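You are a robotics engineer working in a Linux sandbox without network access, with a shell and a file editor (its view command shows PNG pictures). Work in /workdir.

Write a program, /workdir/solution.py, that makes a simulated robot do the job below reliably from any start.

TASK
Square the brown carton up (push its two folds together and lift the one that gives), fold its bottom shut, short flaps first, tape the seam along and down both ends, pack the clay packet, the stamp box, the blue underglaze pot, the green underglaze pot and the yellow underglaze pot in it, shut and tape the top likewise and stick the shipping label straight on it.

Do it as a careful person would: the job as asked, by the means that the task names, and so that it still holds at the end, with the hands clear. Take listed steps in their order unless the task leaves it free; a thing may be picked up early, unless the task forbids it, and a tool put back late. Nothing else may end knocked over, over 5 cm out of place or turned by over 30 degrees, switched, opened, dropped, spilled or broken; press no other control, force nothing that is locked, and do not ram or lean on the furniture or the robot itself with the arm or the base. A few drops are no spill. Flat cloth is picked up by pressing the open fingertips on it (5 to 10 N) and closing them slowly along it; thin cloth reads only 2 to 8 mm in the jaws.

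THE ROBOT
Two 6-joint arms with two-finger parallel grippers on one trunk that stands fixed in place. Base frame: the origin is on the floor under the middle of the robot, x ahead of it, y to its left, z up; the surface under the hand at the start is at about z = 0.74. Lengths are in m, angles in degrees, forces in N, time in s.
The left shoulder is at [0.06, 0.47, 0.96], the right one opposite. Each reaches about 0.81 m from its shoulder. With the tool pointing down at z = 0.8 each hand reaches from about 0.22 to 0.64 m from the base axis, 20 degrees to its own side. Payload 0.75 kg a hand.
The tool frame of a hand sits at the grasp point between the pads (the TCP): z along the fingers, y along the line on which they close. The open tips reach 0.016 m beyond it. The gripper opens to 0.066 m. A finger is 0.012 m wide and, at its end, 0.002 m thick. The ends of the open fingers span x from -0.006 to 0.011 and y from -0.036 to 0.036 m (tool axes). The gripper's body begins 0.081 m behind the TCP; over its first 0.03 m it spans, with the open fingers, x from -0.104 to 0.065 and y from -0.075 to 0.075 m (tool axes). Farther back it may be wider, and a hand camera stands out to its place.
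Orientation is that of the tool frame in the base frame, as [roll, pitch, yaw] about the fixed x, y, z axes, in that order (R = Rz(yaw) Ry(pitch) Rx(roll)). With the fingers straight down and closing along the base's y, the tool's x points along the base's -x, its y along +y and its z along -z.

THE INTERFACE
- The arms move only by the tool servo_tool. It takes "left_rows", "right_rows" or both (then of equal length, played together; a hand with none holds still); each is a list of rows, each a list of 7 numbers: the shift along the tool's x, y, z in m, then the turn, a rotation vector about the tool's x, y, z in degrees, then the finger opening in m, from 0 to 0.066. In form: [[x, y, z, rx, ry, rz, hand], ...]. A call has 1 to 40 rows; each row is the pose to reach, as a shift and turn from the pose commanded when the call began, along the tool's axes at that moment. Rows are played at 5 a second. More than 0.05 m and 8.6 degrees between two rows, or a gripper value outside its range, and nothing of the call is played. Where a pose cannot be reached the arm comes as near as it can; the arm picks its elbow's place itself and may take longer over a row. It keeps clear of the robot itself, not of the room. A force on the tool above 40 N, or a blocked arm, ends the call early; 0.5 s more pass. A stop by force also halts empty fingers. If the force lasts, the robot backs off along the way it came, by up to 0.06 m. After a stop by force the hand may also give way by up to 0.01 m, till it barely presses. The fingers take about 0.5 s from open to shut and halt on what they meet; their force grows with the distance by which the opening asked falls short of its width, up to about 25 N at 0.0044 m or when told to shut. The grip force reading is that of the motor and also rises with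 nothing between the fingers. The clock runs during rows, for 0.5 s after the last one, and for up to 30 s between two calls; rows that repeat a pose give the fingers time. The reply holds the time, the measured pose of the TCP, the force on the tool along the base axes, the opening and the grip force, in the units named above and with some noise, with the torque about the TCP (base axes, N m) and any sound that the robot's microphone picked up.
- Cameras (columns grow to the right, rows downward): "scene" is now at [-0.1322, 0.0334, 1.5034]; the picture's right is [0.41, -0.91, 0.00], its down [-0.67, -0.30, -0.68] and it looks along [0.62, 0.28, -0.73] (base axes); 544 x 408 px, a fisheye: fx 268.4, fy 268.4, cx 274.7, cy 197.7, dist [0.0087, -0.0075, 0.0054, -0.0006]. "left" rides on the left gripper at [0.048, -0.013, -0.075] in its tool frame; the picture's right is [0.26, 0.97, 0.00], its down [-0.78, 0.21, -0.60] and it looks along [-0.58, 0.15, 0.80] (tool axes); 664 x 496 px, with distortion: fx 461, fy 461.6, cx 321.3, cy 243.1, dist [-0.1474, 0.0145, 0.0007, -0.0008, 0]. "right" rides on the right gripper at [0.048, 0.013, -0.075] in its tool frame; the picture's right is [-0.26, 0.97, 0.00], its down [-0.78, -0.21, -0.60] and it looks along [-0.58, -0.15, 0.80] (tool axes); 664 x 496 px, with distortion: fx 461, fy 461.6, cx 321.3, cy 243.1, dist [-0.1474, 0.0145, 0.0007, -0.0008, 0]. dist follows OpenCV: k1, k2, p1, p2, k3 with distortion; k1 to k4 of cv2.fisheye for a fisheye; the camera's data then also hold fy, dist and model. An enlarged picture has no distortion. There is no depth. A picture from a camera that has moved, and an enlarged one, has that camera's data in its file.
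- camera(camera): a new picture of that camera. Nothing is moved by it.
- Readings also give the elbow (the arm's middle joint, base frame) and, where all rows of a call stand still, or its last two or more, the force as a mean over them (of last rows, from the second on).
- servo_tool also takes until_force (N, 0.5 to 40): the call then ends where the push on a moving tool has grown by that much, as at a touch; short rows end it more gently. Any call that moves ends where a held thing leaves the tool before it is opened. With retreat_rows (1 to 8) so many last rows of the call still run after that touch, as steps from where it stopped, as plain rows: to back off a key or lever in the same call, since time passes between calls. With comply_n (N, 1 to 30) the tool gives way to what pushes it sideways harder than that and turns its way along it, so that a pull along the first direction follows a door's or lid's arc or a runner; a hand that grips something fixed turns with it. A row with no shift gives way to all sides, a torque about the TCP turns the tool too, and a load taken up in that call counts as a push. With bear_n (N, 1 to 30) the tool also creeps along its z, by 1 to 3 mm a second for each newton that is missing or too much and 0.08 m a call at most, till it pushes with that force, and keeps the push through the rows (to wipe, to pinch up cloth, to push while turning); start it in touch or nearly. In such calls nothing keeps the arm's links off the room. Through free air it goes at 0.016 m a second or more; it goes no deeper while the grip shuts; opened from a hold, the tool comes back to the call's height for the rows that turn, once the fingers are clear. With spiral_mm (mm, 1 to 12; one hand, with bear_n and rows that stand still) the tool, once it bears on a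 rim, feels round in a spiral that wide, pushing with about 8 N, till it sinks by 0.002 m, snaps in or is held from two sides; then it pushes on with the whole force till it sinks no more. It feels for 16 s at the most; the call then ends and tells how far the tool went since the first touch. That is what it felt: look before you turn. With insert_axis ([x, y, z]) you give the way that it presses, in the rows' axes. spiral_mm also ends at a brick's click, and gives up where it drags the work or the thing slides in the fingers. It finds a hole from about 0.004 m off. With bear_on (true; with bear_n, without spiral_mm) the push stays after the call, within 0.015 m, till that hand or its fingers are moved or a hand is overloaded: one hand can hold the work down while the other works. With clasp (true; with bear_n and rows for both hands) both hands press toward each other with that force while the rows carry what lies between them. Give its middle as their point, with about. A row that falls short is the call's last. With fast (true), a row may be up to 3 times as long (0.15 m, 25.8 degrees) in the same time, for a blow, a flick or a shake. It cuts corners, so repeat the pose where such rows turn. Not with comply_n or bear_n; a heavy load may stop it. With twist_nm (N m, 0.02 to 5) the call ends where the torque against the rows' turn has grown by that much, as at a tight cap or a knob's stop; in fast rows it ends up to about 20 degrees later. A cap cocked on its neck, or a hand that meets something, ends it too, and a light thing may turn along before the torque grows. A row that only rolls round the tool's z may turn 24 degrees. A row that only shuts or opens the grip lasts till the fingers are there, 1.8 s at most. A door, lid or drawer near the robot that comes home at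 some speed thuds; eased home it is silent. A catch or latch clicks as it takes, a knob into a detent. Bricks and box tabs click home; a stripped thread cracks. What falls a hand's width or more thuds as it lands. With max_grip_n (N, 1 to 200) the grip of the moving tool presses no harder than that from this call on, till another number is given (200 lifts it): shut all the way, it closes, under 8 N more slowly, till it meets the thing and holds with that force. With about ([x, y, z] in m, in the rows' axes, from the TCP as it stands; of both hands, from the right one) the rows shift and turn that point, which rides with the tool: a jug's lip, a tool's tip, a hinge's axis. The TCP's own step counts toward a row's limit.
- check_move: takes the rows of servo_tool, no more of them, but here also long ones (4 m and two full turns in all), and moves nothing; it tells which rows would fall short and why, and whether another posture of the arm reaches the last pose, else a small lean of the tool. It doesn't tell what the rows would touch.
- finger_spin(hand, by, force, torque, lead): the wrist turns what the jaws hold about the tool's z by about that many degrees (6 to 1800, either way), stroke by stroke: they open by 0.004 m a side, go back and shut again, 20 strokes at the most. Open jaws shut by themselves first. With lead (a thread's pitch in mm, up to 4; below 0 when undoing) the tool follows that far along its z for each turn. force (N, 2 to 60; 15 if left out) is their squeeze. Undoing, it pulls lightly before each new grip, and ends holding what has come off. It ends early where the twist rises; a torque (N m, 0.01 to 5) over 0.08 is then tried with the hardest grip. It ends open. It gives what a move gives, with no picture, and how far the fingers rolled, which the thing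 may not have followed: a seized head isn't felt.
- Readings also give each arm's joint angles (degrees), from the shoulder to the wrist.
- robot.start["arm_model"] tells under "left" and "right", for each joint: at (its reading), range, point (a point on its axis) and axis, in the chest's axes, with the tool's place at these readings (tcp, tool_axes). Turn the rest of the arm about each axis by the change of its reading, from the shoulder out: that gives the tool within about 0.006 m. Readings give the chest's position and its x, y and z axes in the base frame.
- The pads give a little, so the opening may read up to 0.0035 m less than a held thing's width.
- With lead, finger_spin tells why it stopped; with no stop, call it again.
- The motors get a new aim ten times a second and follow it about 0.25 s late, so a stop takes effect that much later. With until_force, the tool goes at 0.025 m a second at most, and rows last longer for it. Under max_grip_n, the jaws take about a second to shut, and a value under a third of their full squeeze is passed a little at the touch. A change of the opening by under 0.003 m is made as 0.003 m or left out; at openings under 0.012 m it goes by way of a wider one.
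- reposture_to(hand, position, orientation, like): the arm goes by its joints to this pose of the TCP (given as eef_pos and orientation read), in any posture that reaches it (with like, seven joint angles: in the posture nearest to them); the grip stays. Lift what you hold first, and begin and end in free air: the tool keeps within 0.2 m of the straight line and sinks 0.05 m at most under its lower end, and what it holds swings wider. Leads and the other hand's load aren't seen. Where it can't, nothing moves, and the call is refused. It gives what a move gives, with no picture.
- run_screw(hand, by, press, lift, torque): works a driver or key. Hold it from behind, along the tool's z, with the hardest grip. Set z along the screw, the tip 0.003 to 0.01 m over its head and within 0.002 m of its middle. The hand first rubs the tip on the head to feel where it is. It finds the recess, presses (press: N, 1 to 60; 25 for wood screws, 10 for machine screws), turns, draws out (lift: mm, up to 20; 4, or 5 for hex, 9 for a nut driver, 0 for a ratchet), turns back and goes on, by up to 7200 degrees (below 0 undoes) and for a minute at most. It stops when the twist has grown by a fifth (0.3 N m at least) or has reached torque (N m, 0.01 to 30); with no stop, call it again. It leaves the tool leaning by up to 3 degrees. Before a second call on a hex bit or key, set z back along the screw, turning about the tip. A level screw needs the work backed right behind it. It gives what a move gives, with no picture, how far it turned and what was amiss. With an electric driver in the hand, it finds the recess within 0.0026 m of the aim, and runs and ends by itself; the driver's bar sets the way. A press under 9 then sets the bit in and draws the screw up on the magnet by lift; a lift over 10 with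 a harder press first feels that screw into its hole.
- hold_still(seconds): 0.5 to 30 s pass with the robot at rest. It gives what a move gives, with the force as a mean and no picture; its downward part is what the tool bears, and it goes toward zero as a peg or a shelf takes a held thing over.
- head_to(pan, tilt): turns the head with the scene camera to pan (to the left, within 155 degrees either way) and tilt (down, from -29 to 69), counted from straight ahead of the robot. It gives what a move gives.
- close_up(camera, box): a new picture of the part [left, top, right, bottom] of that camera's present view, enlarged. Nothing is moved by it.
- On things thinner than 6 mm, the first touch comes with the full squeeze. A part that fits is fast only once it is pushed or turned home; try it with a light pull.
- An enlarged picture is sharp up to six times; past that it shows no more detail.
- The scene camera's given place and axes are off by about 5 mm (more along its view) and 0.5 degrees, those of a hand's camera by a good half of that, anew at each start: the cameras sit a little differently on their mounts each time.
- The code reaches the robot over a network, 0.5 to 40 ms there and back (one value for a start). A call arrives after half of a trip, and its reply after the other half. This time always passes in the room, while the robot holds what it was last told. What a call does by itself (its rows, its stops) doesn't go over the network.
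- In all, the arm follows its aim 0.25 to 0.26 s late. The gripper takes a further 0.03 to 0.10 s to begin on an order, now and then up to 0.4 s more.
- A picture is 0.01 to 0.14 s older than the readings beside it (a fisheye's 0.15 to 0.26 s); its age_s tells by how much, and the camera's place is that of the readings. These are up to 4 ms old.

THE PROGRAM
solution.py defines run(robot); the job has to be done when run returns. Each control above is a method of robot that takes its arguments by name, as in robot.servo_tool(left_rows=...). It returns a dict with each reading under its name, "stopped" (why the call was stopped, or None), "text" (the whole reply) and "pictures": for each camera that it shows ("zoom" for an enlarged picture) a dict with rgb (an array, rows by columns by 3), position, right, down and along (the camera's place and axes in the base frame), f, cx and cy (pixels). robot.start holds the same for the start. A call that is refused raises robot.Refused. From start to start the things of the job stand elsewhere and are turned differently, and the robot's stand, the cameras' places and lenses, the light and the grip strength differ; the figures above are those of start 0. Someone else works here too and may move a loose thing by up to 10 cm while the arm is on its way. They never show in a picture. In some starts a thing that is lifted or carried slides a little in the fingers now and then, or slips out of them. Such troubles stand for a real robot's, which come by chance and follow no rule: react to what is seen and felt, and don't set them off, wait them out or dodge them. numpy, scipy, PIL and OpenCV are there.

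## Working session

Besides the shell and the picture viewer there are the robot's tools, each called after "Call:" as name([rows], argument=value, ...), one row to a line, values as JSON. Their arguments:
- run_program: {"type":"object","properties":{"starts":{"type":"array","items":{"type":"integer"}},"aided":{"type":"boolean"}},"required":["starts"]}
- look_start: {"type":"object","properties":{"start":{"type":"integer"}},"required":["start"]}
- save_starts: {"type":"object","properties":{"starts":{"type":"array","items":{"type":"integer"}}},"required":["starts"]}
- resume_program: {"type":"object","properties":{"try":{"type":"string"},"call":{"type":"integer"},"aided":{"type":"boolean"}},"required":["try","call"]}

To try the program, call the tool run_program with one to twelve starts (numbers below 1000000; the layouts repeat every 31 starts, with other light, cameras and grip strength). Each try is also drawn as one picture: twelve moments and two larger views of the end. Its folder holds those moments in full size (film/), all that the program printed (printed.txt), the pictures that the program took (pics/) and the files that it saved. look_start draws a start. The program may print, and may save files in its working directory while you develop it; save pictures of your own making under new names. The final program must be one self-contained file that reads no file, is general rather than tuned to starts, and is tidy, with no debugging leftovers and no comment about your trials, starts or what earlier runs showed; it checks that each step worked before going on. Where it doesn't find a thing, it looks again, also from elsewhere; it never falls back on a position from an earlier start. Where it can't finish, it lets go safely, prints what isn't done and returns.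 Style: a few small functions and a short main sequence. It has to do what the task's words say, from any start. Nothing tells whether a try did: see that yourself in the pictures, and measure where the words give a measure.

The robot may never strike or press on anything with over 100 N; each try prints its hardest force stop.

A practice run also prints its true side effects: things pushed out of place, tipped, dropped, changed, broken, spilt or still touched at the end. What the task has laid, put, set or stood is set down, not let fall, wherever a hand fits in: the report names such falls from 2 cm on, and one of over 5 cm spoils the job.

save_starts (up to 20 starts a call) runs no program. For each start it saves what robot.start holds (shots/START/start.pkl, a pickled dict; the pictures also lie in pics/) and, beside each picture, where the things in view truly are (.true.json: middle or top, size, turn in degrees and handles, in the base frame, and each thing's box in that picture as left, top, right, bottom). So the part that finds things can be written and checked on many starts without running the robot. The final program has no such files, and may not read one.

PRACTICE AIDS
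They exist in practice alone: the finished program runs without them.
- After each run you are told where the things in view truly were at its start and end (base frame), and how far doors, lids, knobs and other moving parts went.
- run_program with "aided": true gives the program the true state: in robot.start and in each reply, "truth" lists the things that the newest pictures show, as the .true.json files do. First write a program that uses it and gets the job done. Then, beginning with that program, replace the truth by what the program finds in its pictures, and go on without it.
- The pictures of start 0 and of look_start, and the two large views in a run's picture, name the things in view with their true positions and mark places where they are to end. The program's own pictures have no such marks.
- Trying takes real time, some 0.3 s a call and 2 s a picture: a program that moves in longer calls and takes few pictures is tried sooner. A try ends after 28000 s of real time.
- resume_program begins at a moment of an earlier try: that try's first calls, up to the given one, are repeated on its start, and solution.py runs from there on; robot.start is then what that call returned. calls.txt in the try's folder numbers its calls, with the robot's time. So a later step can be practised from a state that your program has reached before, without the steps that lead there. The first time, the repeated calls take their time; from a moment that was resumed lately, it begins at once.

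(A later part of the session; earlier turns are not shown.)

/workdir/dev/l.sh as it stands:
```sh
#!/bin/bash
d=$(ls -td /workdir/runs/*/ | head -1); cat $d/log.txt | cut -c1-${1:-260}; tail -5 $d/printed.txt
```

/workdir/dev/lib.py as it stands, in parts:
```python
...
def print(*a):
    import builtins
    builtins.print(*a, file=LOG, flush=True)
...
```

View /workdir/tmp/m.png

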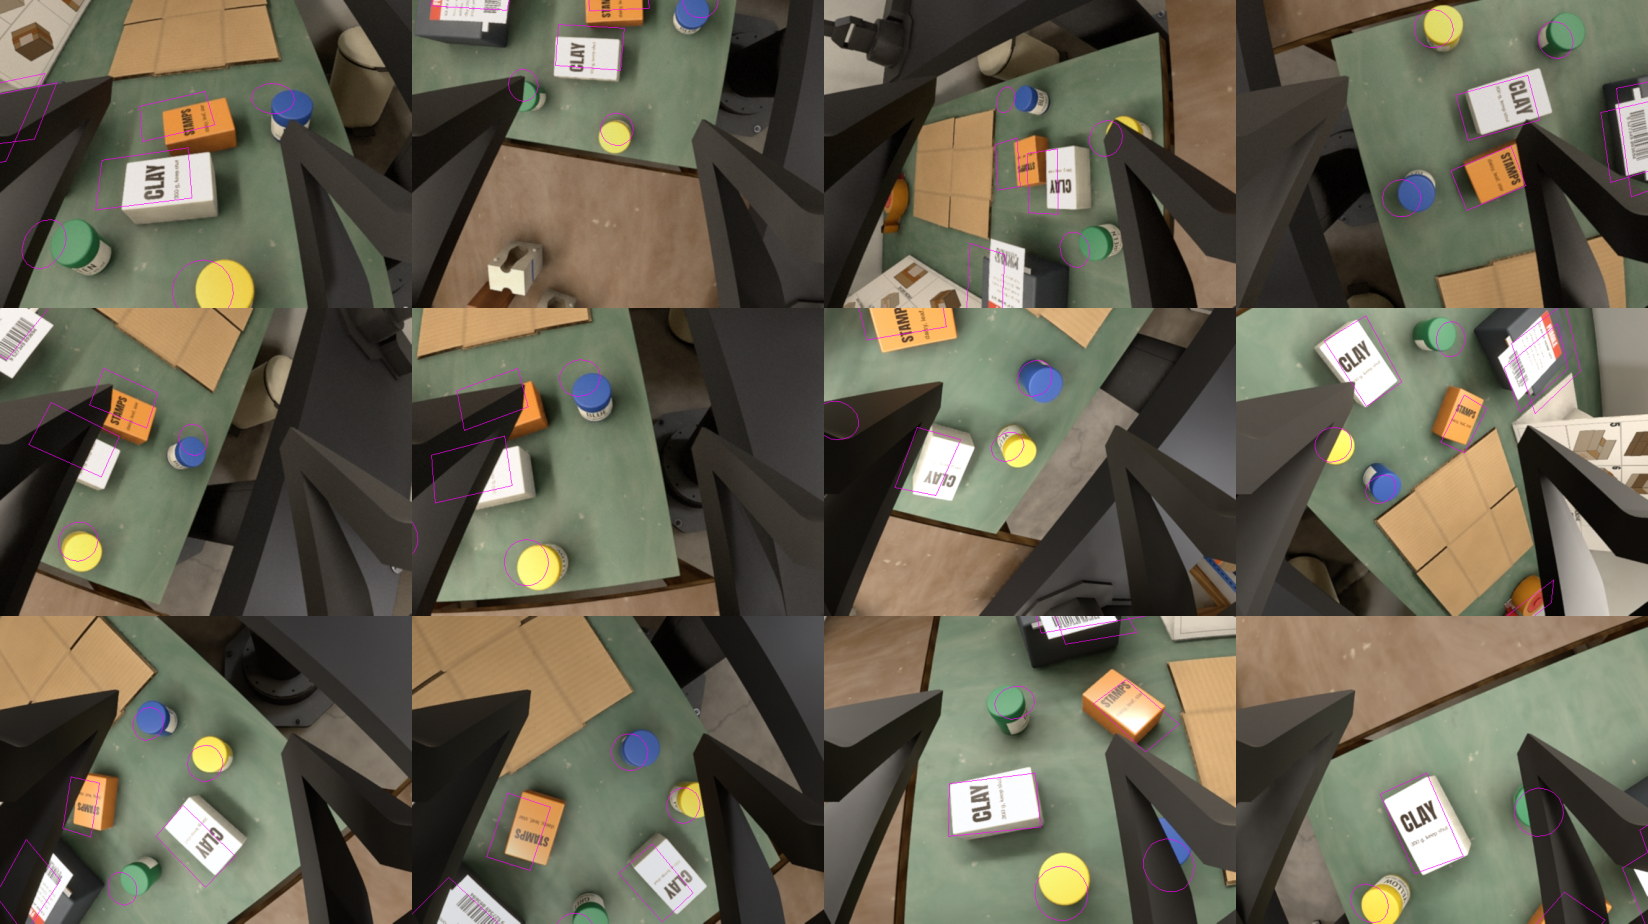

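```bash
cd /workdir; mkdir -p dev/old; mv dev/e?.py dev/old/; cp dev/lib.py dev/old/lib.py
cat > dev/p0_base.py <<'E'
from collections import namedtuple

import cv2
import numpy as np
from scipy.optimize import least_squares
from scipy.spatial.transform import Rotation

TABLE = 0.74
X, Y, Z = np.eye(3)
ZERO = np.zeros(3)


class Failure(Exception):
    """A step did not work."""


# ---------------------------------------------------------------- geometry

def vec(*values):
    return np.array(values, float)


def norm(v):
    return float(np.linalg.norm(v))


def unit(v):
    return np.asarray(v, float) / norm(v)


def cos(degrees):
    return np.cos(np.radians(degrees))


def sin(degrees):
    return np.sin(np.radians(degrees))


def wrap(degrees, period=360):
    return (degrees + period / 2) % period - period / 2


def heading(degrees):
    return vec(cos(degrees), sin(degrees), 0)


def azimuth(v):
    return float(np.degrees(np.arctan2(v[1], v[0])))


def level(p, z=0.0):
    return vec(p[0], p[1], z)


def turned(rotvec):
    return Rotation.from_rotvec(rotvec, degrees=True).as_matrix()


def rot(axis, degrees):
    return turned(unit(axis) * degrees)


def rotvec(R):
    return Rotation.from_matrix(R).as_rotvec(degrees=True)


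def frame(z, y=None, x=None):
    """Tool axes with the fingers along z, and y or x as near as can be to the one given."""
    z = unit(z)
    y = unit(np.cross(z, x) if y is None else y - np.dot(y, z) * z)
    return np.column_stack([np.cross(y, z), y, z])


def sloped(direction, degrees):
    """A level direction, tipped down."""
    return direction * cos(degrees) - Z * sin(degrees)


DOWN = frame(-Z, Y)


# ---------------------------------------------------------------- arms

UPPER_ARM, FOREARM, HAND, BEND = 0.3058, 0.3, 0.1997, 11.27
TIP, OPEN = 0.016, 0.066
JOINT_RANGE = np.array([[-172, 172], [-100, 68], [5, 175], [-172, 172], [-102, 124], [-172, 172]])
STIFFNESS = vec(75, 230, 160, 100, 170, 12)
FRICTION = vec(0.25, 0.5, 0.38, 0.14, 0.12, 0.38)
SAG = vec(0, 0.4, 0.1, 0, 0, 0)

# A waypoint: place, axes, opening, and the force that the hand is to exert. None keeps what was.
Way = namedtuple('Way', 'p R grip push', defaults=(None,) * 4)


class Arm:
    """The readings, the aim and the kinematics of one arm."""

    def __init__(self, side, reply):
        self.side, self.sign = side, 1 if side == 'left' else -1
        self.shoulder = vec(0.06, 0.47 * self.sign, 0.96)
        self.lever = ZERO
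        self.read(reply)
        self.aim_here(min(self.width, OPEN))

    def read(self, reply):
        key = self.side + '_'
        if key + 'eef_pos' in reply:
            self.p = np.array(reply[key + 'eef_pos'])
            self.R = Rotation.from_euler('xyz', reply[key + 'orientation'], degrees=True).as_matrix()
            self.force = np.array(reply[key + 'contact_force'])
            self.width = reply[key + 'width']
            self.q = np.array(reply[key + 'joint angles'])[[0, 1, 3, 4, 5, 6]]

    def aim_here(self, grip):
        self.goal = Way(self.p, self.R, grip, ZERO)
        self.command = (self.p, self.R)
        self.goal_q, self.slack = self.q, np.zeros(6)

    def chain(self, q):
        """The tool's place and axes, the joints' axes and a point on each."""
        base = rot(Z, -self.sign * q[0])
        elbow = self.shoulder + base @ rot(Y, q[1] + BEND) @ Z * UPPER_ARM
        fore = base @ rot(Y, q[1] + q[2])
        wrist = elbow + fore @ Z * FOREARM
        roll = fore @ rot(Z, -self.sign * q[3])
        R = roll @ rot(Y, q[4]) @ rot(Z, -self.sign * q[5])
        axes = [-self.sign * Z, base @ Y, base @ Y, -self.sign * fore @ Z, roll @ Y, -self.sign * R @ Z]
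        return wrist + R @ Z * HAND, R, np.array(axes), np.array([self.shoulder] * 2 + [elbow] + [wrist] * 3)

    def solve(self, p, R, near=None):
        """Joint angles for a pose (those nearest to near, else with the wrist bent down), or None."""
        w = p - R @ Z * HAND - self.shoulder
        d = norm(w)
        if not 0.1 < d < UPPER_ARM + FOREARM - 0.003:
            return None
        lean = np.degrees(np.arctan2(norm(w[:2]), w[2]))
        upper = lean - np.degrees(np.arccos((UPPER_ARM ** 2 + d * d - FOREARM ** 2) / (2 * UPPER_ARM * d))) - BEND
        fore = lean + np.degrees(np.arccos((FOREARM ** 2 + d * d - UPPER_ARM ** 2) / (2 * FOREARM * d)))
        M = (rot(Z, azimuth(w)) @ rot(Y, fore)).T @ R
        found = []
        for s in (1, -1):
            q = vec(-self.sign * azimuth(w), upper, fore - upper, -self.sign * azimuth(s * M[:, 2]),
                    s * np.degrees(np.arccos(np.clip(M[2, 2], -1, 1))), -self.sign * azimuth(s * M[2] * (-1, 1, 1)))
            if np.all((q > JOINT_RANGE[:, 0]) & (q < JOINT_RANGE[:, 1])):
                found.append(q)
        if near is not None:
            found.sort(key=lambda q: norm(q - near))
        return found[0] if found else None

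    def compensate(self, way):
        """The pose to command so that the soft joints come to rest at way and exert its push."""
        q = self.solve(way.p, way.R, self.goal_q)
        if q is None:
            return way.p, way.R
        self.slack = np.clip(self.slack + (q - self.goal_q) * 4, -FRICTION, FRICTION)
        self.goal_q = q
        _, _, axes, points = self.chain(q)
        torque = np.sum(axes * np.cross(way.p + way.R @ self.lever - points, way.push), axis=1)
        return self.chain(q + self.slack - SAG + np.degrees(torque / STIFFNESS))[:2]

    def trim(self, gain=0.8):
        """Take what the free arm misses its goal by as an offset of the command."""
        p, R = self.command
        self.command = (p + gain * (self.p - self.goal.p), turned(gain * rotvec(self.R @ self.goal.R.T)) @ R)

    def tip(self):
        return self.p + self.R @ Z * TIP


def between(a, b, t):
    return Way(a.p + (b.p - a.p) * t, turned(rotvec(b.R @ a.R.T) * t) @ a.R, b.grip, a.push + (b.push - a.push) * t)


def at_tip(point, R, grip=None, push=None, across=0.0):
    """The waypoint that puts the fingertips (or the point across from their middle) at point."""
    return Way(point - R @ vec(0, across, TIP), R, grip, push)


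class Robot:
    """Both arms and the cameras."""

    def __init__(self, api):
        self.api = api
        self.left, self.right = Arm('left', api.start), Arm('right', api.start)
        self.arms = (self.left, self.right)
        self.scene = api.start['pictures'].get('scene')

    def call(self, name, **arguments):
        reply = getattr(self.api, name)(**arguments)
        for arm in self.arms:
            arm.read(reply)
        return reply

    def move(self, paths, speed=0.08, turn=30, **options):
        """Play {arm: waypoints} together, waypoint by waypoint. False if the arms were stopped."""
        paths = {arm: [path] if isinstance(path, Way) else list(path) for arm, path in paths.items()}
        steps, last = [], {arm: arm.goal for arm in paths}
        for i in range(max(map(len, paths.values()))):
            ends = {arm: Way(*(old if new is None else new for new, old in zip(path[min(i, len(path) - 1)], last[arm])))
                    for arm, path in paths.items()}
            seconds = max(max(norm(ends[a].p - last[a].p) / speed, norm(rotvec(ends[a].R @ last[a].R.T)) / turn,
                              norm(ends[a].push - last[a].push) / 15) for a in paths)
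            count = max(1, int(np.ceil(seconds * 5 - 1e-6)))
            steps += [{a: between(last[a], ends[a], (k + 1) / count) for a in paths} for k in range(count)]
            last = ends
        return all(self.play(steps[i:i + 38], options) for i in range(0, len(steps), 38))

    def play(self, steps, options):
        tracks = {arm: [(*arm.compensate(step[arm]), step[arm].grip) for step in steps] for arm in steps[0]}
        gap = max(max(norm(t[0][0] - a.command[0]) / 0.045, norm(rotvec(t[0][1] @ a.command[1].T)) / 8)
                  for a, t in tracks.items())
        rows = {}
        for arm, track in tracks.items():
            p0, R0 = arm.command
            first = [(*between(Way(p0, R0, 0, ZERO), Way(*track[0][:2], 0, ZERO), k / np.ceil(gap))[:2], track[0][2])
                     for k in range(1, int(np.ceil(gap)))]
            rows[arm.side + '_rows'] = [[*map(float, R0.T @ (p - p0)), *map(float, rotvec(R0.T @ R)), float(grip)]
                                        for p, R, grip in first + track]
        reply = self.call('servo_tool', **rows, **options)
        for arm, track in tracks.items():
            arm.goal, arm.command = steps[-1][arm], track[-1][:2]
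            if reply['stopped']:
                arm.aim_here(arm.goal.grip)
        return not reply['stopped']

    def fly(self, paths, speed=0.17, turn=36):
        """A move through free air."""
        if not self.move(paths, speed, turn):
            raise Failure('an arm met something on its way')
        for arm in paths:
            arm.trim()

    def swing(self, goals, speed=0.17):
        """Go to {arm: waypoint} by the joints."""
        ends = {arm: arm.solve(way.p, way.R) for arm, way in goals.items()}
        if any(q is None for q in ends.values()):
            raise Failure('a pose is out of reach')
        poses = {arm: [arm.chain(arm.goal_q + (q - arm.goal_q) * t)[:2] for t in np.linspace(0, 1, 201)]
                 for arm, q in ends.items()}
        pace = np.max([[max(norm(b[0] - a[0]) / speed, norm(rotvec(b[1] @ a[1].T)) / 36) for a, b in zip(ps, ps[1:])]
                       for ps in poses.values()], axis=0).cumsum()
        marks = np.searchsorted(pace, np.linspace(0, pace[-1], int(pace[-1] * 5.5) + 2)[1:] - 1e-9) + 1
        self.fly({arm: [Way(*ps[k], goals[arm].grip, goals[arm].push) for k in marks] for arm, ps in poses.items()},
                 speed * 1.1, 39)

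    def picture(self, camera):
        picture = self.call('camera', camera=camera)['pictures'][camera]
        if camera == 'scene':
            self.scene = picture
        return picture

    def look(self, pan, tilt):
        self.call('head_to', pan=pan, tilt=tilt)
        return self.picture('scene')

    def zoom(self, point, radius):
        """An enlarged picture from the head's camera of what lies within radius of point."""
        u, v = project(self.scene, point)[0]
        half = radius / norm(point - self.scene['position']) * self.scene['f']
        height, width = self.scene['rgb'].shape[:2]
        box = [max(0, u - half), max(0, v - half), min(width - 1, u + half), min(height - 1, v + half)]
        return self.call('close_up', camera='scene', box=[int(b) for b in box])['pictures']['zoom']


# ---------------------------------------------------------------- cameras

def lens(picture):
    matrix = np.array([[picture['f'], 0, picture['cx']], [0, picture.get('fy', picture['f']), picture['cy']], [0, 0, 1]])
    axes = np.array([picture['right'], picture['down'], picture['along']], float)
    return matrix, np.array(picture.get('dist', np.zeros(5)), float), axes


def project(picture, points):
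    matrix, dist, axes = lens(picture)
    q = (np.reshape(points, (-1, 3)) - picture['position']) @ axes.T
    flat = q[:, :2] / np.maximum(q[:, 2:], 1e-3)
    if picture.get('model') == 'fisheye':
        return cv2.fisheye.distortPoints(flat[:, None], matrix, dist)[:, 0]
    r2 = np.minimum(np.sum(flat ** 2, axis=1, keepdims=True), 2)
    return flat * (1 + dist[0] * r2 + dist[1] * r2 ** 2) * matrix.diagonal()[:2] + matrix[:2, 2]


def rays(picture, pixels):
    matrix, dist, axes = lens(picture)
    undistort = cv2.fisheye.undistortPoints if picture.get('model') == 'fisheye' else cv2.undistortPoints
    flat = undistort(np.array(pixels, float).reshape(-1, 1, 2), matrix, dist)[:, 0]
    return flat @ axes[:2] + axes[2]


def on_level(picture, pixels, z):
    d = rays(picture, pixels)
    return picture['position'] + d * ((z - picture['position'][2]) / d[:, 2:])
E
cat > dev/dbg.py <<'E'

# ---- DEV ONLY
import builtins, json, pickle
np.set_printoptions(precision=4, suppress=True, linewidth=200)
LOG = None
RESUME = None
def log(*a):
    global LOG
    if LOG is None: LOG = open('log.txt', 'w')
    builtins.print(*a, file=LOG, flush=True)
def mm(v): return ','.join(str(int(round(x * 1000))) for x in v)
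def ii(v): return ','.join(str(int(round(x))) for x in v)
Arm.__str__ = lambda s: f"{s.side[0].upper()} p{mm(s.p)} e{mm(s.p-s.goal.p)} r{ii(rotvec(s.R@s.goal.R.T))} f{ii(s.force)} w{s.width*1000:.0f} q{ii(s.q)} |"
_Robot = Robot
class Robot(_Robot):
    def __init__(s, api):
        s.n = 0; s.last = api.start; s.quiet = False; s.mem = {}
        if RESUME:
            s.api = api; st = pickle.loads(RESUME); s.n = st['n']; s.mem = st['mem']
            s.left, s.right = Arm.__new__(Arm), Arm.__new__(Arm); s.arms = (s.left, s.right)
            for a in s.arms: a.__dict__.update(st[a.side]); a.goal = Way(*a.goal)
            s.scene = dict(st['scene'], rgb=np.zeros((408, 544, 3), np.uint8))
        else: super().__init__(api)
        s.sf = open('state.pkl', 'wb')
    def save(s):
        st = dict(n=s.n, mem=s.mem, scene={k: v for k, v in s.scene.items() if k != 'rgb'}, **{a.side: dict(a.__dict__, goal=tuple(a.goal)) for a in s.arms})
        pickle.dump(st, s.sf); s.sf.flush()
    def call(s, name, **kw):
        s.save(); s.n += 1
        r = s.last = super().call(name, **kw)
        if name == 'servo_tool':
            extra = [l for l in r['text'].split('\n') if not l.startswith(('t:', 'left', 'right', 'chest', 'head', 'stops so far', 'truth'))]
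            if extra: log('   !', s.n, *[e[:300] for e in extra])
        return r
    def play(s, steps, options):
        for a in steps[0]:
            if any(a.solve(st[a].p, st[a].R) is None for st in steps): log('   ! no IK', a.side)
        ok = super().play(steps, options)
        if not s.quiet or not ok: log(s.n, *steps[0])
        return ok
    def truth(s):
        t = s.last.get('truth') or []
        return {x['name']: x for x in t}
    def angles(s):
        T = s.truth()
        log('   T', ' '.join(sorted(''.join(w[0] for w in k.split()[2:4]) + '=' + str(round(t['now'])) for k, t in T.items() if 'now' in t)), *[(mm(t.get('centre', t.get('top'))), t.get('yaw'), t.get('tilt')) for k, t in T.items() if k in ('brown carton', 'brown carton inside')])
    def gun(s):
        t = s.truth().get('red tape gun'); log('   G', t and {k: v for k, v in t.items() if k in ('centre', 'yaw', 'tilt', 'handles', 'foot_top_z')})
def loadpic(f):
    p = json.load(open(f[:-4] + '.json')); p['rgb'] = cv2.imread(f)[..., ::-1].copy()
    for k in ('position', 'right', 'down', 'along'): p[k] = np.array(p[k])
    return p
def run(api):
    b = Robot(api)
    try: main(b)
    except Failure as e: log('FAILURE', e)
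    finally: b.save()
E
cat > dev/b.sh <<'E'
#!/bin/bash
# b.sh NAME [RUN CALL]
cd /workdir; cat dev/p?_*.py dev/dbg.py > dev/all.py; cat dev/all.py dev/$1.py > solution.py
if [ -n "$2" ]; then python3 - "$2" "$3" <<'PY'
import sys,glob,pickle
sys.path.insert(0,'/workdir/dev')
d=sorted(glob.glob(f'/workdir/runs/{sys.argv[1]}*'))[0]
f=open(d+'/state.pkl','rb'); st=[]
while True:
    try: st.append(pickle.load(f))
    except EOFError: break
st=[x for x in st if x['n']==int(sys.argv[2])][-1]
open('/workdir/solution.py','a').write(f'\nRESUME = {pickle.dumps(st)!r}\n'); print(d)
PY
fi
python3 -m py_compile solution.py
E
cat > dev/e1.py <<'E'
def main(b):
    L,R=b.arms; b.look(-12,48)
    C0=vec(0.425,-0.203,TABLE); u=-Y; n=np.cross(Z,u)
    A=C0-u*.111; C=C0+u*.261
    RL=frame(sloped(u,65),x=n); RR=frame(sloped(-u,52),x=n); w=.03
    low=lambda Rm,g:-np.sign(Rm[2,1])*g/2
    tl=lambda p,Rm=RL,push=None:at_tip(p,Rm,0,push)
    tr=lambda p,Rm=RR,push=None:at_tip(p,Rm,w,push,low(Rm,w))
    b.swing({L:tl(A-u*.02+Z*.15),R:tr(C+u*.02+Z*.15)})
    b.fly({L:tl(A-u*.015+Z*.025),R:tr(C+u*.02+Z*.025)},.1)
    b.move({L:tl(A-u*.015,push=-Z*5),R:tr(C+u*.02,push=-Z*3)},.04)
    b.zoom(A,.07); b.zoom(C,.07)
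    b.move({L:tl(A,push=-Z*6+u*4),R:tr(C,push=-Z*2-u*4)},.04); b.angles()
    b.move({L:tl(A,push=-Z*6+u*15),R:tr(C,push=-u*15)},.04); b.angles()
    b.zoom(A,.07); b.zoom(C,.07)
    B=A+u*.22
    for th,F,e in ((10,15,65),(25,12,62),(45,10,58),(65,7,54),(85,5,52)):
        c=B+(u*cos(th)+Z*sin(th))*.15; d=unit(c-A)
        b.move({L:tl(A,frame(sloped(u,e),x=n),push=-Z*5+d*F),R:tr(c,push=-d*F)},.04); b.angles()
        if th in(25,65,85): b.zoom(B+Z*.06-u*.03,.24)
    b.zoom(c,.07)
E
dev/b.sh e1; cd dev; python3 -c "
from all import *
import pickle
s=pickle.load(open('../shots/16/start.pkl','rb'))
for side,u,e in (('left',-Y,65),('right',Y,52)):
  a=Arm(side,s); print(a.q,a.solve(a.p,a.R),a.chain(a.q)[0]-a.p)
  for x in (X,-X):
    w=at_tip(vec(.425,-.092 if side=='left' else -.464,.74),frame(sloped(u,e),x=x)); print(a.solve(w.p,w.R))
"
```

```text
[43.3 18.6 80.7  0.  82.1 43. ] [43.2638 18.4373 80.8968 -0.0435 81.9379 43.0633] [-0.0001 -0.0005 -0.0002]
None
None
[41.3 10.2 82.3  0.1 88.8 41.1] [41.275  10.1231 82.3949  0.0561 88.7613 41.1662] [ 0.      0.0005 -0.0001]
[-19.1568  36.7843 111.2216  44.6432  55.8563 127.2092]
[-19.1568  36.7843 111.2216  44.6432  55.8563 -52.7908]
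```

```bash
cd /workdir; cat > tmp/top.py <<'E'
import sys,glob; sys.path.insert(0,'dev')
from all import *
ims=[]
res=.005
xs=np.arange(.95,.15,-res); ys=np.arange(.6,-.8,-res)
P=np.stack(np.broadcast_arrays(xs[:,None],ys[None],TABLE),-1)
for s in range(31):
    pic=loadpic(f'shots/{s}/pics/000_scene.png')
    u=project(pic,P).reshape(len(xs),len(ys),2).astype(np.float32)
    im=cv2.remap(pic['rgb'][...,::-1],u[...,0],u[...,1],cv2.INTER_LINEAR)
    for g in np.arange(-.6,.6,.2): im[::3,int(round((.6-g)/res))]=(255,255,0) if abs(g)<.01 else 255
    for g in (.2,.4,.6,.8): im[int(round((.95-g)/res)),::3]=255
    cv2.putText(im,str(s),(3,15),0,.5,(0,255,255),2); ims.append(im)
while len(ims)%6: ims.append(ims[0]*0)
cv2.imwrite('tmp/m.png',np.vstack([np.hstack(ims[r:r+6]) for r in range(0,len(ims),6)]))
E
python3 tmp/top.py
```

```text
(no output)
```

View /workdir/tmp/m.png

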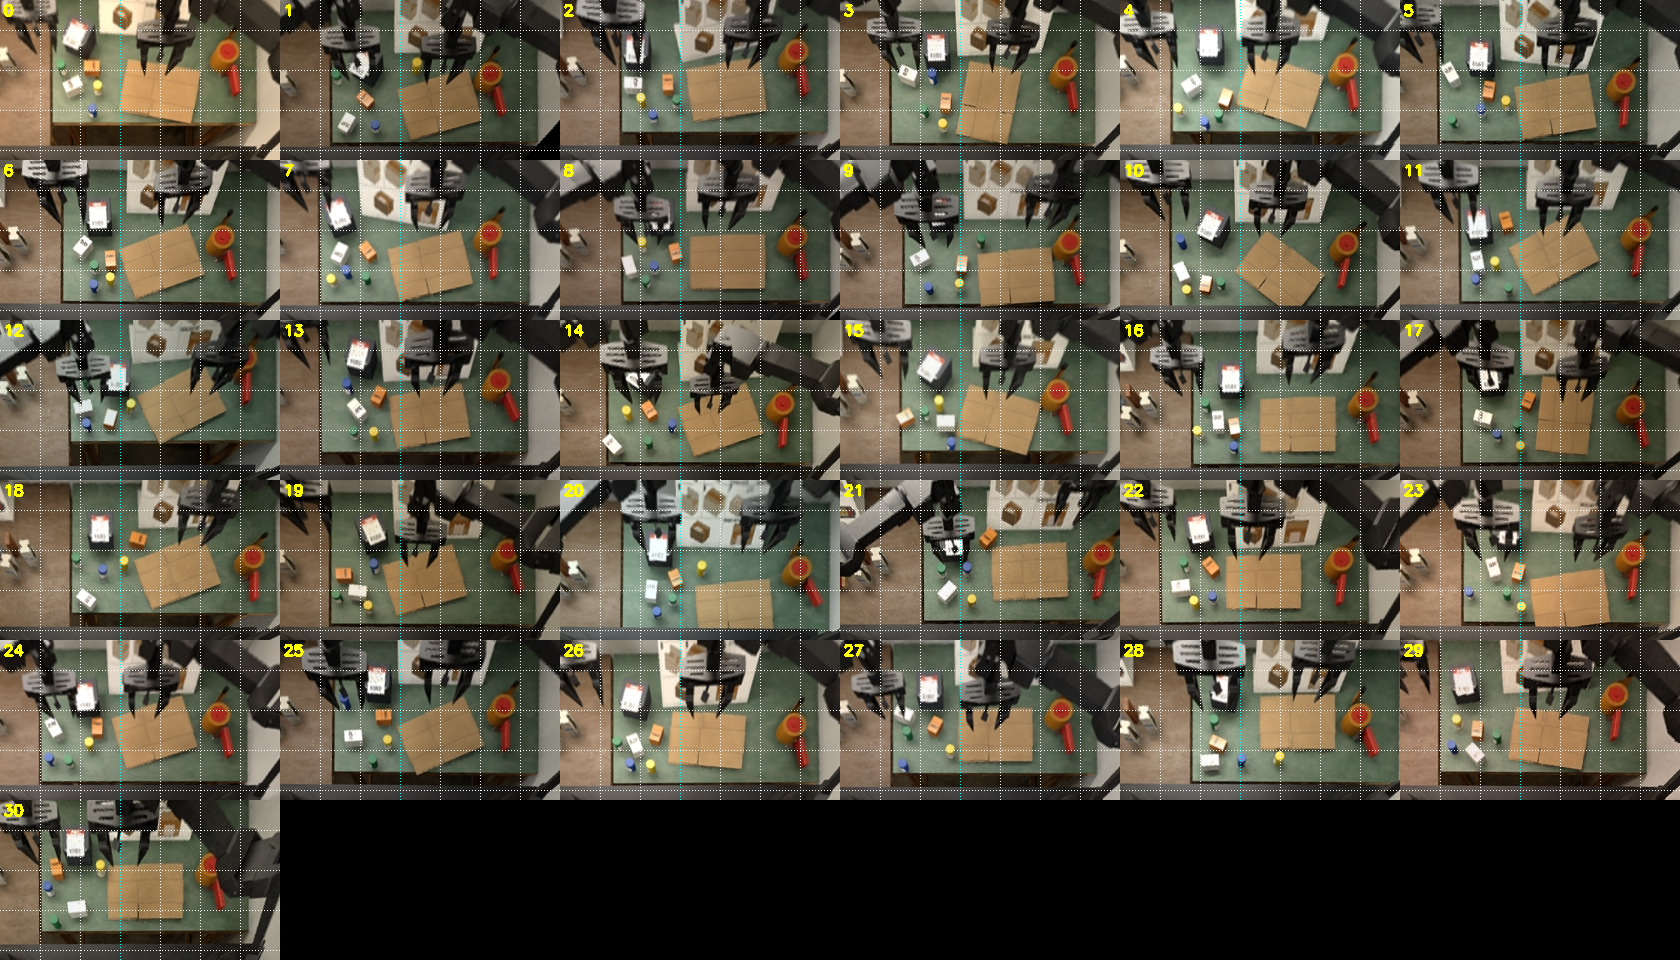

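```bash
cd /workdir; sed -i 's/C0=vec(0.425,-0.203,TABLE)/C0=vec(0.429,-0.042,TABLE)/; s/frame(sloped(-u,52),x=n)/frame(sloped(-u,60),x=n)/' dev/e1.py; dev/b.sh e1
```

```text
(no output)
```

Call:
run_program(starts=[22], aided=true)

```text
start 22: the program ran to its end; ended at 22 s after 20 calls; force stops 0; side effects: carton is still touched; carton right is still touched; carton back is still touched; carton left is still touched; picture: runs/015_start22/film.png
truly, at the start (base frame, m): brown carton middle [0.429, -0.042, 0.742], turned -90.0 degrees; clay packet middle [0.393, 0.279, 0.759], turned 7.0 degrees; brown carton inside top [0.38, -0.042, 0.818], turned -90.0 degrees; stamp box middle [0.492, 0.137, 0.756], turned -51.0 degrees; blue underglaze pot middle [0.34, 0.128, 0.763], turned -78.0 degrees; green underglaze pot middle [0.501, 0.263, 0.763], turned 10.0 degrees; yellow underglaze pot middle [0.318, 0.215, 0.763], turned 116.0 degrees; shipping label middle [0.613, 0.182, 0.815], turned -79.0 degrees; brown carton left bottom flap middle [0.339, -0.007, 0.748], turned to 0.0 degrees (shut 90.0, open 0.0); brown carton front bottom flap middle [0.335, -0.042, 0.742], turned to 0.0 degrees (shut 90.0, open 0.0); label feeder middle [0.639, 0.186, 0.777], turned -79.0 degrees; brown carton left wall middle [0.429, -0.007, 0.748], turned to 2.0 degrees (shut 90.0, open 0.0); brown carton back bottom flap middle [0.335, -0.192, 0.751], turned to 0.0 degrees (shut 90.0, open 0.0); brown carton left top flap middle [0.519, -0.007, 0.748], turned to 0.0 degrees (shut 90.0, open 0.0); brown carton back wall middle [0.429, -0.192, 0.751], turned to 178.0 degrees (shut 90.0, open 0.0); middle mould piece middle [0.5, 0.579, 0.779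], turned -85.0 degrees
truly, at the end (base frame, m): brown carton middle [0.435, -0.035, 0.785], turned -89.0 degrees; clay packet middle [0.393, 0.279, 0.759], turned 7.0 degrees; brown carton inside top [0.385, -0.005, 0.856], turned -89.0 degrees; stamp box middle [0.492, 0.137, 0.756], turned -51.0 degrees; blue underglaze pot middle [0.34, 0.128, 0.763], turned -78.0 degrees; green underglaze pot middle [0.501, 0.263, 0.763], turned 10.0 degrees; yellow underglaze pot middle [0.318, 0.215, 0.763], turned 116.0 degrees; shipping label middle [0.613, 0.182, 0.815], turned -79.0 degrees; brown carton right wall middle [0.437, -0.204, 0.861], turned to 2.0 degrees (shut 90.0, open 0.0); brown carton left wall middle [0.434, -0.001, 0.777], turned to 2.0 degrees (shut 90.0, open 0.0); brown carton back wall middle [0.436, -0.169, 0.853], turned to 178.0 degrees (shut 90.0, open 0.0); brown carton right bottom flap middle [0.347, -0.205, 0.861], turned to -0.0 degrees (shut 90.0, open 0.0); brown carton left bottom flap middle [0.344, -0.002, 0.777], turned to 0.0 degrees (shut 90.0, open 0.0); brown carton back bottom flap middle [0.343, -0.17, 0.853], turned to 0.0 degrees (shut 90.0, open 0.0); brown carton back top flap middle [0.53, -0.168, 0.853], turned to 0.0 degrees (shut 90.0, open 0.0); brown carton left top flap middle [0.524, 0.001, 0.777], turned to 0.0 degrees (shut 90.0, open 0.0)
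truly, parts that move: brown carton left bottom flap turns from 90 (shut) to 0 (open) degrees: 0 at the start, 0 to 0 on the way, 0 at the end; brown carton front bottom flap turns from 90 (shut) to 0 (open) degrees: 0 at the start, 0 to 0.1 on the way, 0.1 at the end; brown carton left wall turns from 90 (shut) to 0 (open) degrees: 2 at the start, 2 to 2 on the way, 2 at the end; brown carton back bottom flap turns from 90 (shut) to 0 (open) degrees: 0 at the start, 0 to 0 on the way, 0 at the end; brown carton left top flap turns from 90 (shut) to 0 (open) degrees: 0 at the start, 0 to 0 on the way, 0 at the end; brown carton back wall turns from 90 (shut) to 0 (open) degrees: 178 at the start, 178 to 178 on the way, 178 at the end; brown carton back top flap turns from 90 (shut) to 0 (open) degrees: 0 at the start, 0 to 0 on the way, 0 at the end; brown carton front top flap turns from 90 (shut) to 0 (open) degrees: 0 at the start, 0 to 0.1 on the way, 0.1 at the end
```

```bash
cd /workdir; dev/l.sh; python3 dev/m.py - 4 400
```

```text
3 L p430,96,907 e1,0,2 r0,-1,0 f-4,3,0 w0 q38,27,84,24,54,-154 | R p428,-316,912 e-1,2,0 r1,0,0 f5,1,-2 w30 q8,11,111,36,59,168 |
4 L p430,90,781 e1,-1,1 r0,0,0 f0,0,3 w0 q39,40,89,32,39,-164 | R p431,-319,788 e2,-1,1 r0,0,0 f2,0,1 w30 q8,28,115,47,43,151 |
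5 L p427,92,757 e-2,1,2 r0,0,-1 f-9,11,18 w0 q39,43,89,34,37,-167 | R p428,-319,762 e-1,-1,1 r0,0,0 f-7,-4,10 w30 q8,31,115,50,41,147 |
8 L p431,85,757 e2,9,2 r1,1,0 f-13,22,23 w0 q39,44,86,32,39,-164 | R p424,-288,762 e-5,10,0 r0,0,1 f-4,-2,3 w30 q13,32,114,50,39,150 |
   T bb=0 bt=0 bw=178 fb=0 lb=0 lt=0 lw=2 rb=0 ('429,-39,742', -90.0, 0) ('380,-39,818', -90.0, None)
9 L p435,80,757 e6,4,2 r0,0,1 f-6,22,12 w0 q39,45,85,32,38,-163 | R p424,-285,762 e-5,13,0 r0,0,1 f-6,-11,5 w31 q13,32,114,51,39,150 |
   T bb=0 bt=0 bw=178 fb=0 lb=0 lt=0 lw=2 rb=0 ('431,-37,742', -91.0, 0) ('382,-36,819', -91.0, None)
12 L p436,78,757 e7,2,2 r0,0,1 f0,16,7 w0 q40,45,85,32,38,-162 | R p426,-287,784 e-3,7,-4 r-1,0,1 f0,-13,-5 w32 q13,28,114,47,41,155 |
   T bb=0 bt=0 bw=178 fb=0 lb=0 lt=0 lw=2 rb=0 ('433,-39,749', -91.0, 3) ('383,-34,825', -91.0, None)
13 L p433,74,757 e4,-2,3 r0,0,0 f7,6,1 w0 q39,45,87,38,36,-170 | R p426,-276,823 e-3,6,-2 r0,0,1 f-1,-10,-2 w31 q14,23,113,43,45,162 |
   T bb=0 bt=0 bw=178 ft=0 lb=0 lt=0 lw=2 rb=0 ('431,-41,764', -90.0, 12) ('382,-26,839', -90.0, None)
15 L p430,73,757 e2,-5,3 r1,0,1 f2,7,0 w0 q39,44,88,44,35,-175 | R p431,-253,869 e2,-1,2 r0,0,0 f-1,-11,2 w31 q18,18,109,39,49,172 |
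   T bb=0 bt=0 bw=178 fb=0 lb=0 lt=0 lw=2 rb=0 ('433,-38,781', -90.0, 21) ('384,-11,853', -90.0, None)
16 L p430,73,757 e1,-5,4 r5,0,0 f0,9,0 w0 q39,44,88,44,35,-175 | R p432,-243,880 e3,-34,-17 r0,-1,0 f0,-11,5 w31 q19,18,108,38,50,175 |
   T bb=0 bt=0 bw=178 fb=0 lb=0 lt=0 lw=2 rb=0 ('434,-36,786', -90.0, 24) ('384,-6,856', -90.0, None)
18 L p430,74,757 e1,-5,4 r7,1,1 f-1,9,3 w0 q38,44,88,44,35,-175 | R p434,-243,879 e5,-84,-32 r0,-1,-1 f-5,-16,8 w32 q19,18,108,38,49,175 |
   T bb=0 bt=0 bw=178 fb=0 lb=0 lt=0 lw=2 rb=0 ('435,-35,785', -89.0, 23) ('385,-5,856', -89.0, None)
/workdir/runs/015_start22 8
```

View /workdir/tmp/m.png

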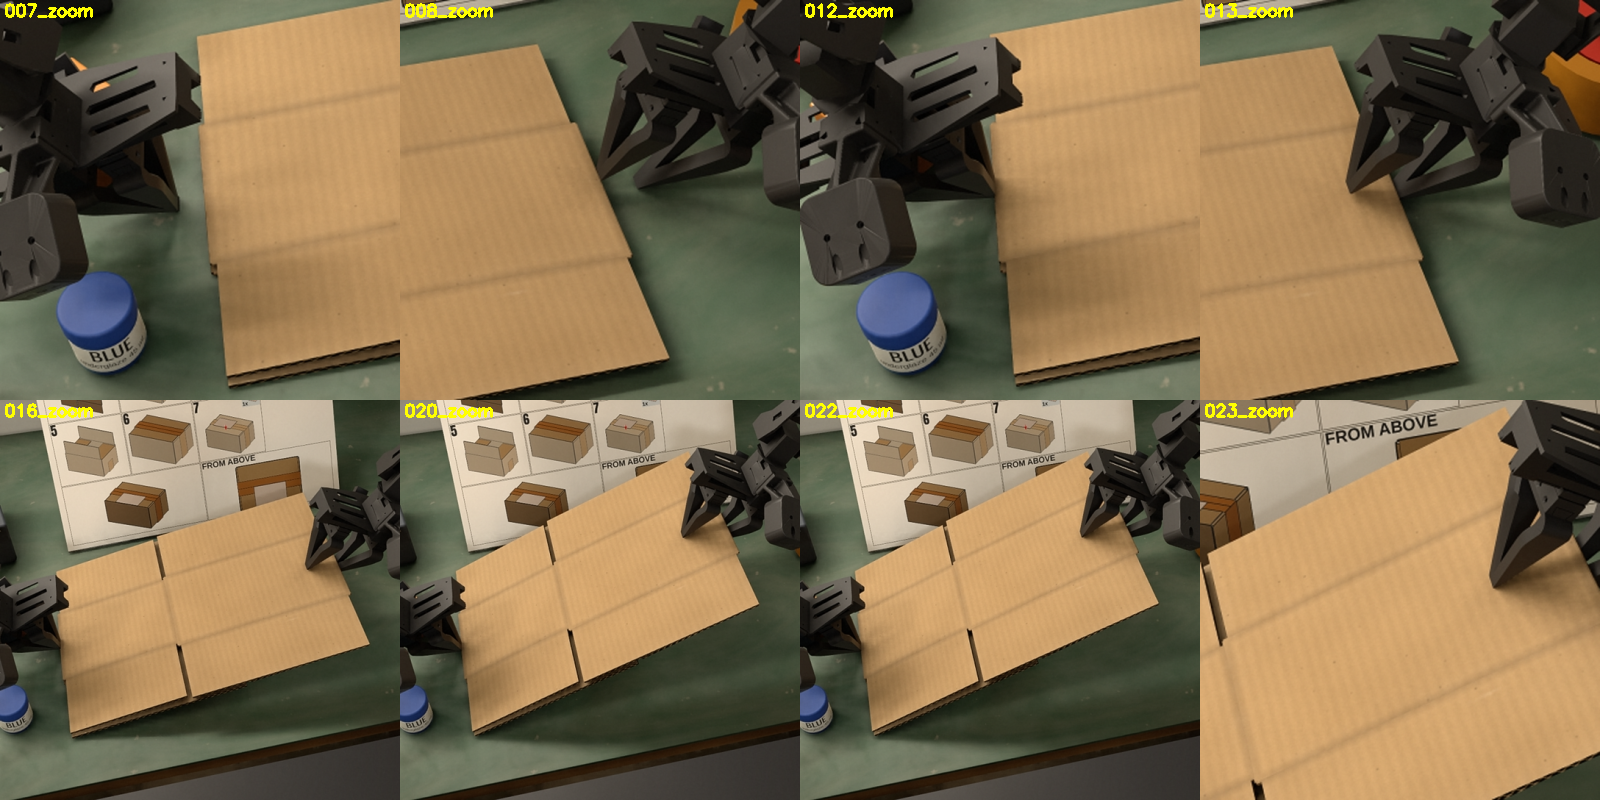

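```bash
cd /workdir; cut -c1-230 runs/009_start22/log.txt | sed 's/ q[-0-9,]*//g' | tail -22; cut -c1-200 runs/010_start22/log.txt | sed 's/ q[-0-9,]*//g'
```

```text
5 L p429,94,783 e0,3,-4 r1,1,1 f0,0,1 w40.1 | R p425,-338,783 e-4,2,-3 r0,1,0 f-1,0,2 w40.1 |
6 L p425,91,760 e-4,8,-9 r1,1,0 f-4,6,4 w40.1 | R p422,-339,764 e-7,1,-4 r0,1,0 f-3,0,3 w40.1 |
7 L p425,90,760 e-4,8,-3 r1,1,0 f-7,9,11 w40.5 | R p422,-339,760 e-7,1,-2 r0,1,0 f-6,-2,9 w40.5 |
8 L p426,90,760 e-3,7,1 r1,1,0 f-10,13,19 w41.2 | R p430,-324,760 e1,-14,-2 r0,0,-2 f-3,-7,8 w40.1 |
11 L p426,90,760 e-1,13,1 r1,1,0 f-14,18,23 w41.6 | R p432,-322,759 e3,-22,-3 r0,1,-2 f-6,-13,14 w40.5 |
   T bt=0 bw=178 fb=0 lb=0 lt=0 lw=2 rb=0 ([0.429, -0.042, 0.742], -90.0, 0) ([0.38, -0.042, 0.818], -90.0, None)
12 L p430,89,760 e5,18,1 r1,1,1 f-3,14,14 w40.1 | R p427,-295,760 e0,-7,-2 r0,0,-1 f-1,-8,12 w39.9 |
   T bt=0 bw=178 fb=0 ft=0 lb=0 lt=0 lw=2 rb=0 ([0.432, -0.029, 0.743], -92.0, 0) ([0.383, -0.028, 0.819], -92.0, None)
13 L p439,85,760 e16,21,1 r1,0,2 f-4,14,16 w39.7 | R p434,-299,760 e4,-22,-2 r0,0,-2 f-4,-13,8 w40.1 |
   T bb=0 bt=0 bw=178 fb=0 lb=0 lt=0 lw=2 rb=0 ([0.443, -0.033, 0.743], -91.0, 1) ([0.393, -0.032, 0.82], -91.0, None)
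14 L p442,86,760 e21,27,1 r1,0,2 f-4,19,18 w39.7 | R p438,-300,759 e12,-33,-3 r-1,0,-4 f-1,-17,12 w40.1 |
   T bb=0 bt=0 bw=178 fb=0 lb=0 lt=0 lw=2 rb=0 ([0.446, -0.032, 0.743], -91.0, 1) ([0.396, -0.032, 0.82], -91.0, None)
17 R p430,-299,759 e12,-33,-11 r-1,0,-4 f5,-17,0 w39.5 |
   T bb=0 bt=0 bw=178 fb=0 lb=0 lt=0 lw=2 rb=0 ([0.443, -0.033, 0.742], -92.0, 0) ([0.393, -0.031, 0.819], -92.0, None)
18 R p426,-299,762 e9,-32,-16 r-2,1,-4 f4,-15,-4 w39.7 |
   T bb=0 bt=0 bw=177 fb=0 lb=0 lt=0 lw=3 rb=0 ([0.442, -0.033, 0.742], -93.0, 0) ([0.392, -0.031, 0.819], -93.0, None)
19 R p425,-299,768 e4,-32,-18 r-2,1,-4 f-1,-16,-4 w39.9 |
   T bb=0 bt=0 bw=175 fb=0 lb=0 lt=0 lw=5 rb=0 ([0.441, -0.033, 0.742], -93.0, 0) ([0.392, -0.031, 0.819], -93.0, None)
20 R p428,-298,776 e3,-31,-18 r-2,1,-3 f-2,-15,-3 w39.7 |
   T bb=0 bt=0 bw=171 fb=0 lb=0 lt=0 lw=9 rb=0 ([0.443, -0.033, 0.742], -92.0, 0) ([0.393, -0.031, 0.819], -92.0, None)
21 R p430,-296,784 e3,-30,-18 r-2,1,-3 f-2,-14,-3 w40.1 |
   T bb=0 bt=0 bw=168 fb=0 lb=0 lt=0 lw=12 rb=0 ([0.443, -0.032, 0.742], -92.0, 0) ([0.393, -0.03, 0.819], -92.0, None)
23 R p430,-291,806 e3,-27,-16 r-1,1,-3 f-1,-12,-2 w39.9 |
   T bb=0 bt=0 bw=159 fb=0 lb=0 lt=0 lw=21 rb=0 ([0.443, -0.033, 0.742], -92.0, 0) ([0.394, -0.031, 0.819], -92.0, None)
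24 R p430,-278,832 e3,-21,-13 r-1,1,-2 f0,-9,0 w39.7 |
   T bb=0 bt=0 bw=148 fb=0 lb=0 lt=0 lw=32 rb=0 ([0.443, -0.033, 0.742], -92.0, 0) ([0.393, -0.032, 0.819], -92.0, None)
25 R p428,-253,864 e2,-14,-13 r-1,1,-2 f0,-6,0 w40.1 |
   T bb=0 bt=0 bw=131 fb=0 lb=0 lt=0 lw=49 rb=0 ([0.443, -0.034, 0.742], -92.0, 0) ([0.393, -0.033, 0.819], -92.0, None)
27 R p427,-220,886 e-1,-10,-15 r-1,2,-1 f0,-4,-1 w40.1 |
   T bw=115 fb=0 lb=0 lt=0 lw=65 rb=0 rt=0 rw=65 ([0.443, -0.035, 0.743], -92.0, 0) ([0.393, -0.033, 0.819], -92.0, None)
28 R p446,-217,899 e17,-40,-17 r-2,1,-4 f-3,-19,0 w39.7 |
   T bw=116 fb=0 lb=0 lt=0 lw=64 rb=0 rt=0 rw=64 ([0.446, -0.035, 0.747], -91.0, 3) ([0.396, -0.03, 0.824], -91.0, None)
29 R p458,-216,904 e0,0,0 r0,0,0 f2,-1,2 w40.1 |
    ['stopped in row 5 (right hand): the arm was blocked (hand on something outside); the commanded pose is now the measured one']
   T bw=117 fb=0 lb=0 lt=0 lw=63 rb=0 rt=0 rw=63 ([0.45, -0.034, 0.749], -90.0, 4) ([0.4, -0.029, 0.826], -90.0, None)
31 R p448,-188,902 e0,0,0 r0,0,0 f2,-1,1 w39.9 |
    ['stopped in row 15 (right hand): the arm was blocked (hand on something outside); the commanded pose is now the measured one']
   T bb=0 bw=119 lb=0 lt=0 lw=61 rb=0 rt=0 rw=61 ([0.475, -0.002, 0.749], -92.0, 4) ([0.425, 0.004, 0.826], -92.0, None)
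33 R p448,-285,918 e1,3,-3 r0,1,0 f5,2,-2 w40.1 |
   T bw=158 fb=0 ft=0 lb=0 lt=0 lw=22 rw=22 ([0.475, -0.005, 0.742], -92.0, 0) ([0.425, -0.004, 0.818], -92.0, None)
   T bw=158 fb=0 ft=0 lb=0 lt=0 lw=22 rw=22 ([0.475, -0.005, 0.742], -92.0, 0) ([0.425, -0.004, 0.818], -92.0, None)
```

```bash
cd /workdir; cat > dev/e1.py <<'E'
def main(b):
    L,R=b.arms; b.look(-12,48)
    C0=vec(0.429,-0.042,TABLE); u=-Y; n=np.cross(Z,u)
    A=C0-u*.111; C=C0+u*.261
    RL=frame(sloped(u,65),x=-n); RR=frame(sloped(-u,60),x=-n); w=.03
    low=lambda Rm,g:-np.sign(Rm[2,1])*g/2
    tl=lambda p,Rm=RL,push=None:at_tip(p,Rm,0,push)
    tr=lambda p,Rm=RR,push=None:at_tip(p,Rm,w,push,low(Rm,w))
    b.swing({L:tl(A-u*.02+Z*.15),R:tr(C+u*.02+Z*.15)})
    b.fly({L:tl(A-u*.015+Z*.025),R:tr(C+u*.02+Z*.025)},.1)
    b.move({L:tl(A-u*.015,push=-Z*4),R:tr(C+u*.02,push=-Z*2)},.04)
    b.move({L:tl(A,push=-Z*5+u*6),R:tr(C,push=-Z*1-u*6)},.04); b.angles()
    pl,pr=L.p.copy(),R.p.copy(); pr[0]=pl[0]=.429
    for F in (13,16,19,22):
        b.move({L:Way(pl,push=-Z*5+u*F),R:Way(pr,push=-u*F)},.04); b.angles()
        b.move({R:Way(pr+Z*.02,push=-u*F)},.03); b.angles()
        if b.truth()['brown carton left wall']['now']>4: break
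        b.move({R:Way(pr)},.04)
E
dev/b.sh e1
```

```text
(no output)
```

Call:
run_program(starts=[22], aided=true)

```text
start 22: the program ran to its end; ended at 22 s after 18 calls; force stops 0; side effects: carton is still touched; carton right is still touched; carton left is still touched; picture: runs/016_start22/film.png
truly, at the start (base frame, m): brown carton middle [0.429, -0.042, 0.742], turned -90.0 degrees; clay packet middle [0.393, 0.279, 0.759], turned 7.0 degrees; brown carton inside top [0.38, -0.042, 0.818], turned -90.0 degrees; stamp box middle [0.492, 0.137, 0.756], turned -51.0 degrees; blue underglaze pot middle [0.34, 0.128, 0.763], turned -78.0 degrees; green underglaze pot middle [0.501, 0.263, 0.763], turned 10.0 degrees; yellow underglaze pot middle [0.318, 0.215, 0.763], turned 116.0 degrees; shipping label middle [0.613, 0.182, 0.815], turned -79.0 degrees; brown carton left bottom flap middle [0.339, -0.007, 0.748], turned to 0.0 degrees (shut 90.0, open 0.0); brown carton front bottom flap middle [0.335, -0.042, 0.742], turned to 0.0 degrees (shut 90.0, open 0.0); label feeder middle [0.639, 0.186, 0.777], turned -79.0 degrees; brown carton left wall middle [0.429, -0.007, 0.748], turned to 2.0 degrees (shut 90.0, open 0.0); brown carton back bottom flap middle [0.335, -0.192, 0.751], turned to 0.0 degrees (shut 90.0, open 0.0); brown carton left top flap middle [0.519, -0.007, 0.748], turned to 0.0 degrees (shut 90.0, open 0.0); brown carton back wall middle [0.429, -0.192, 0.751], turned to 178.0 degrees (shut 90.0, open 0.0); middle mould piece middle [0.5, 0.579, 0.779], turned -85.0 degrees
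truly, at the end (base frame, m): brown carton middle [0.429, -0.035, 0.742], turned -89.0 degrees; clay packet middle [0.393, 0.279, 0.759], turned 7.0 degrees; brown carton inside top [0.379, -0.035, 0.819], turned -89.0 degrees; stamp box middle [0.492, 0.137, 0.756], turned -51.0 degrees; blue underglaze pot middle [0.34, 0.128, 0.763], turned -78.0 degrees; green underglaze pot middle [0.501, 0.263, 0.763], turned 10.0 degrees; yellow underglaze pot middle [0.318, 0.215, 0.763], turned 116.0 degrees; shipping label middle [0.613, 0.182, 0.815], turned -79.0 degrees; brown carton right wall middle [0.432, -0.22, 0.746], turned to 2.0 degrees (shut 90.0, open 0.0); brown carton left wall middle [0.428, 0.001, 0.749], turned to 2.0 degrees (shut 90.0, open 0.0); brown carton back wall middle [0.431, -0.184, 0.752], turned to 178.0 degrees (shut 90.0, open 0.0); brown carton right top flap middle [0.521, -0.218, 0.746], turned to -0.0 degrees (shut 90.0, open 0.0); brown carton left top flap middle [0.518, 0.002, 0.749], turned to 0.0 degrees (shut 90.0, open 0.0); brown carton left bottom flap middle [0.338, -0.001, 0.749], turned to 0.0 degrees (shut 90.0, open 0.0); brown carton back bottom flap middle [0.337, -0.186, 0.752], turned to 0.0 degrees (shut 90.0, open 0.0); brown carton back top flap middle [0.525, -0.183, 0.752], turned to 0.0 degrees (shut 90.0, open 0.0)
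truly, parts that move: brown carton left bottom flap turns from 90 (shut) to 0 (open) degrees: 0 at the start, 0 to 0 on the way, 0 at the end; brown carton front bottom flap turns from 90 (shut) to 0 (open) degrees: 0 at the start, 0 to 0 on the way, -0 at the end; brown carton left wall turns from 90 (shut) to 0 (open) degrees: 2 at the start, 2 to 2 on the way, 2 at the end; brown carton back bottom flap turns from 90 (shut) to 0 (open) degrees: 0 at the start, 0 to 0 on the way, 0 at the end; brown carton left top flap turns from 90 (shut) to 0 (open) degrees: 0 at the start, 0 to 0 on the way, 0 at the end; brown carton back wall turns from 90 (shut) to 0 (open) degrees: 178 at the start, 178 to 178 on the way, 178 at the end; brown carton back top flap turns from 90 (shut) to 0 (open) degrees: 0 at the start, 0 to 0 on the way, 0 at the end; brown carton front top flap turns from 90 (shut) to 0 (open) degrees: 0 at the start, 0 to 0 on the way, 0 at the end
```

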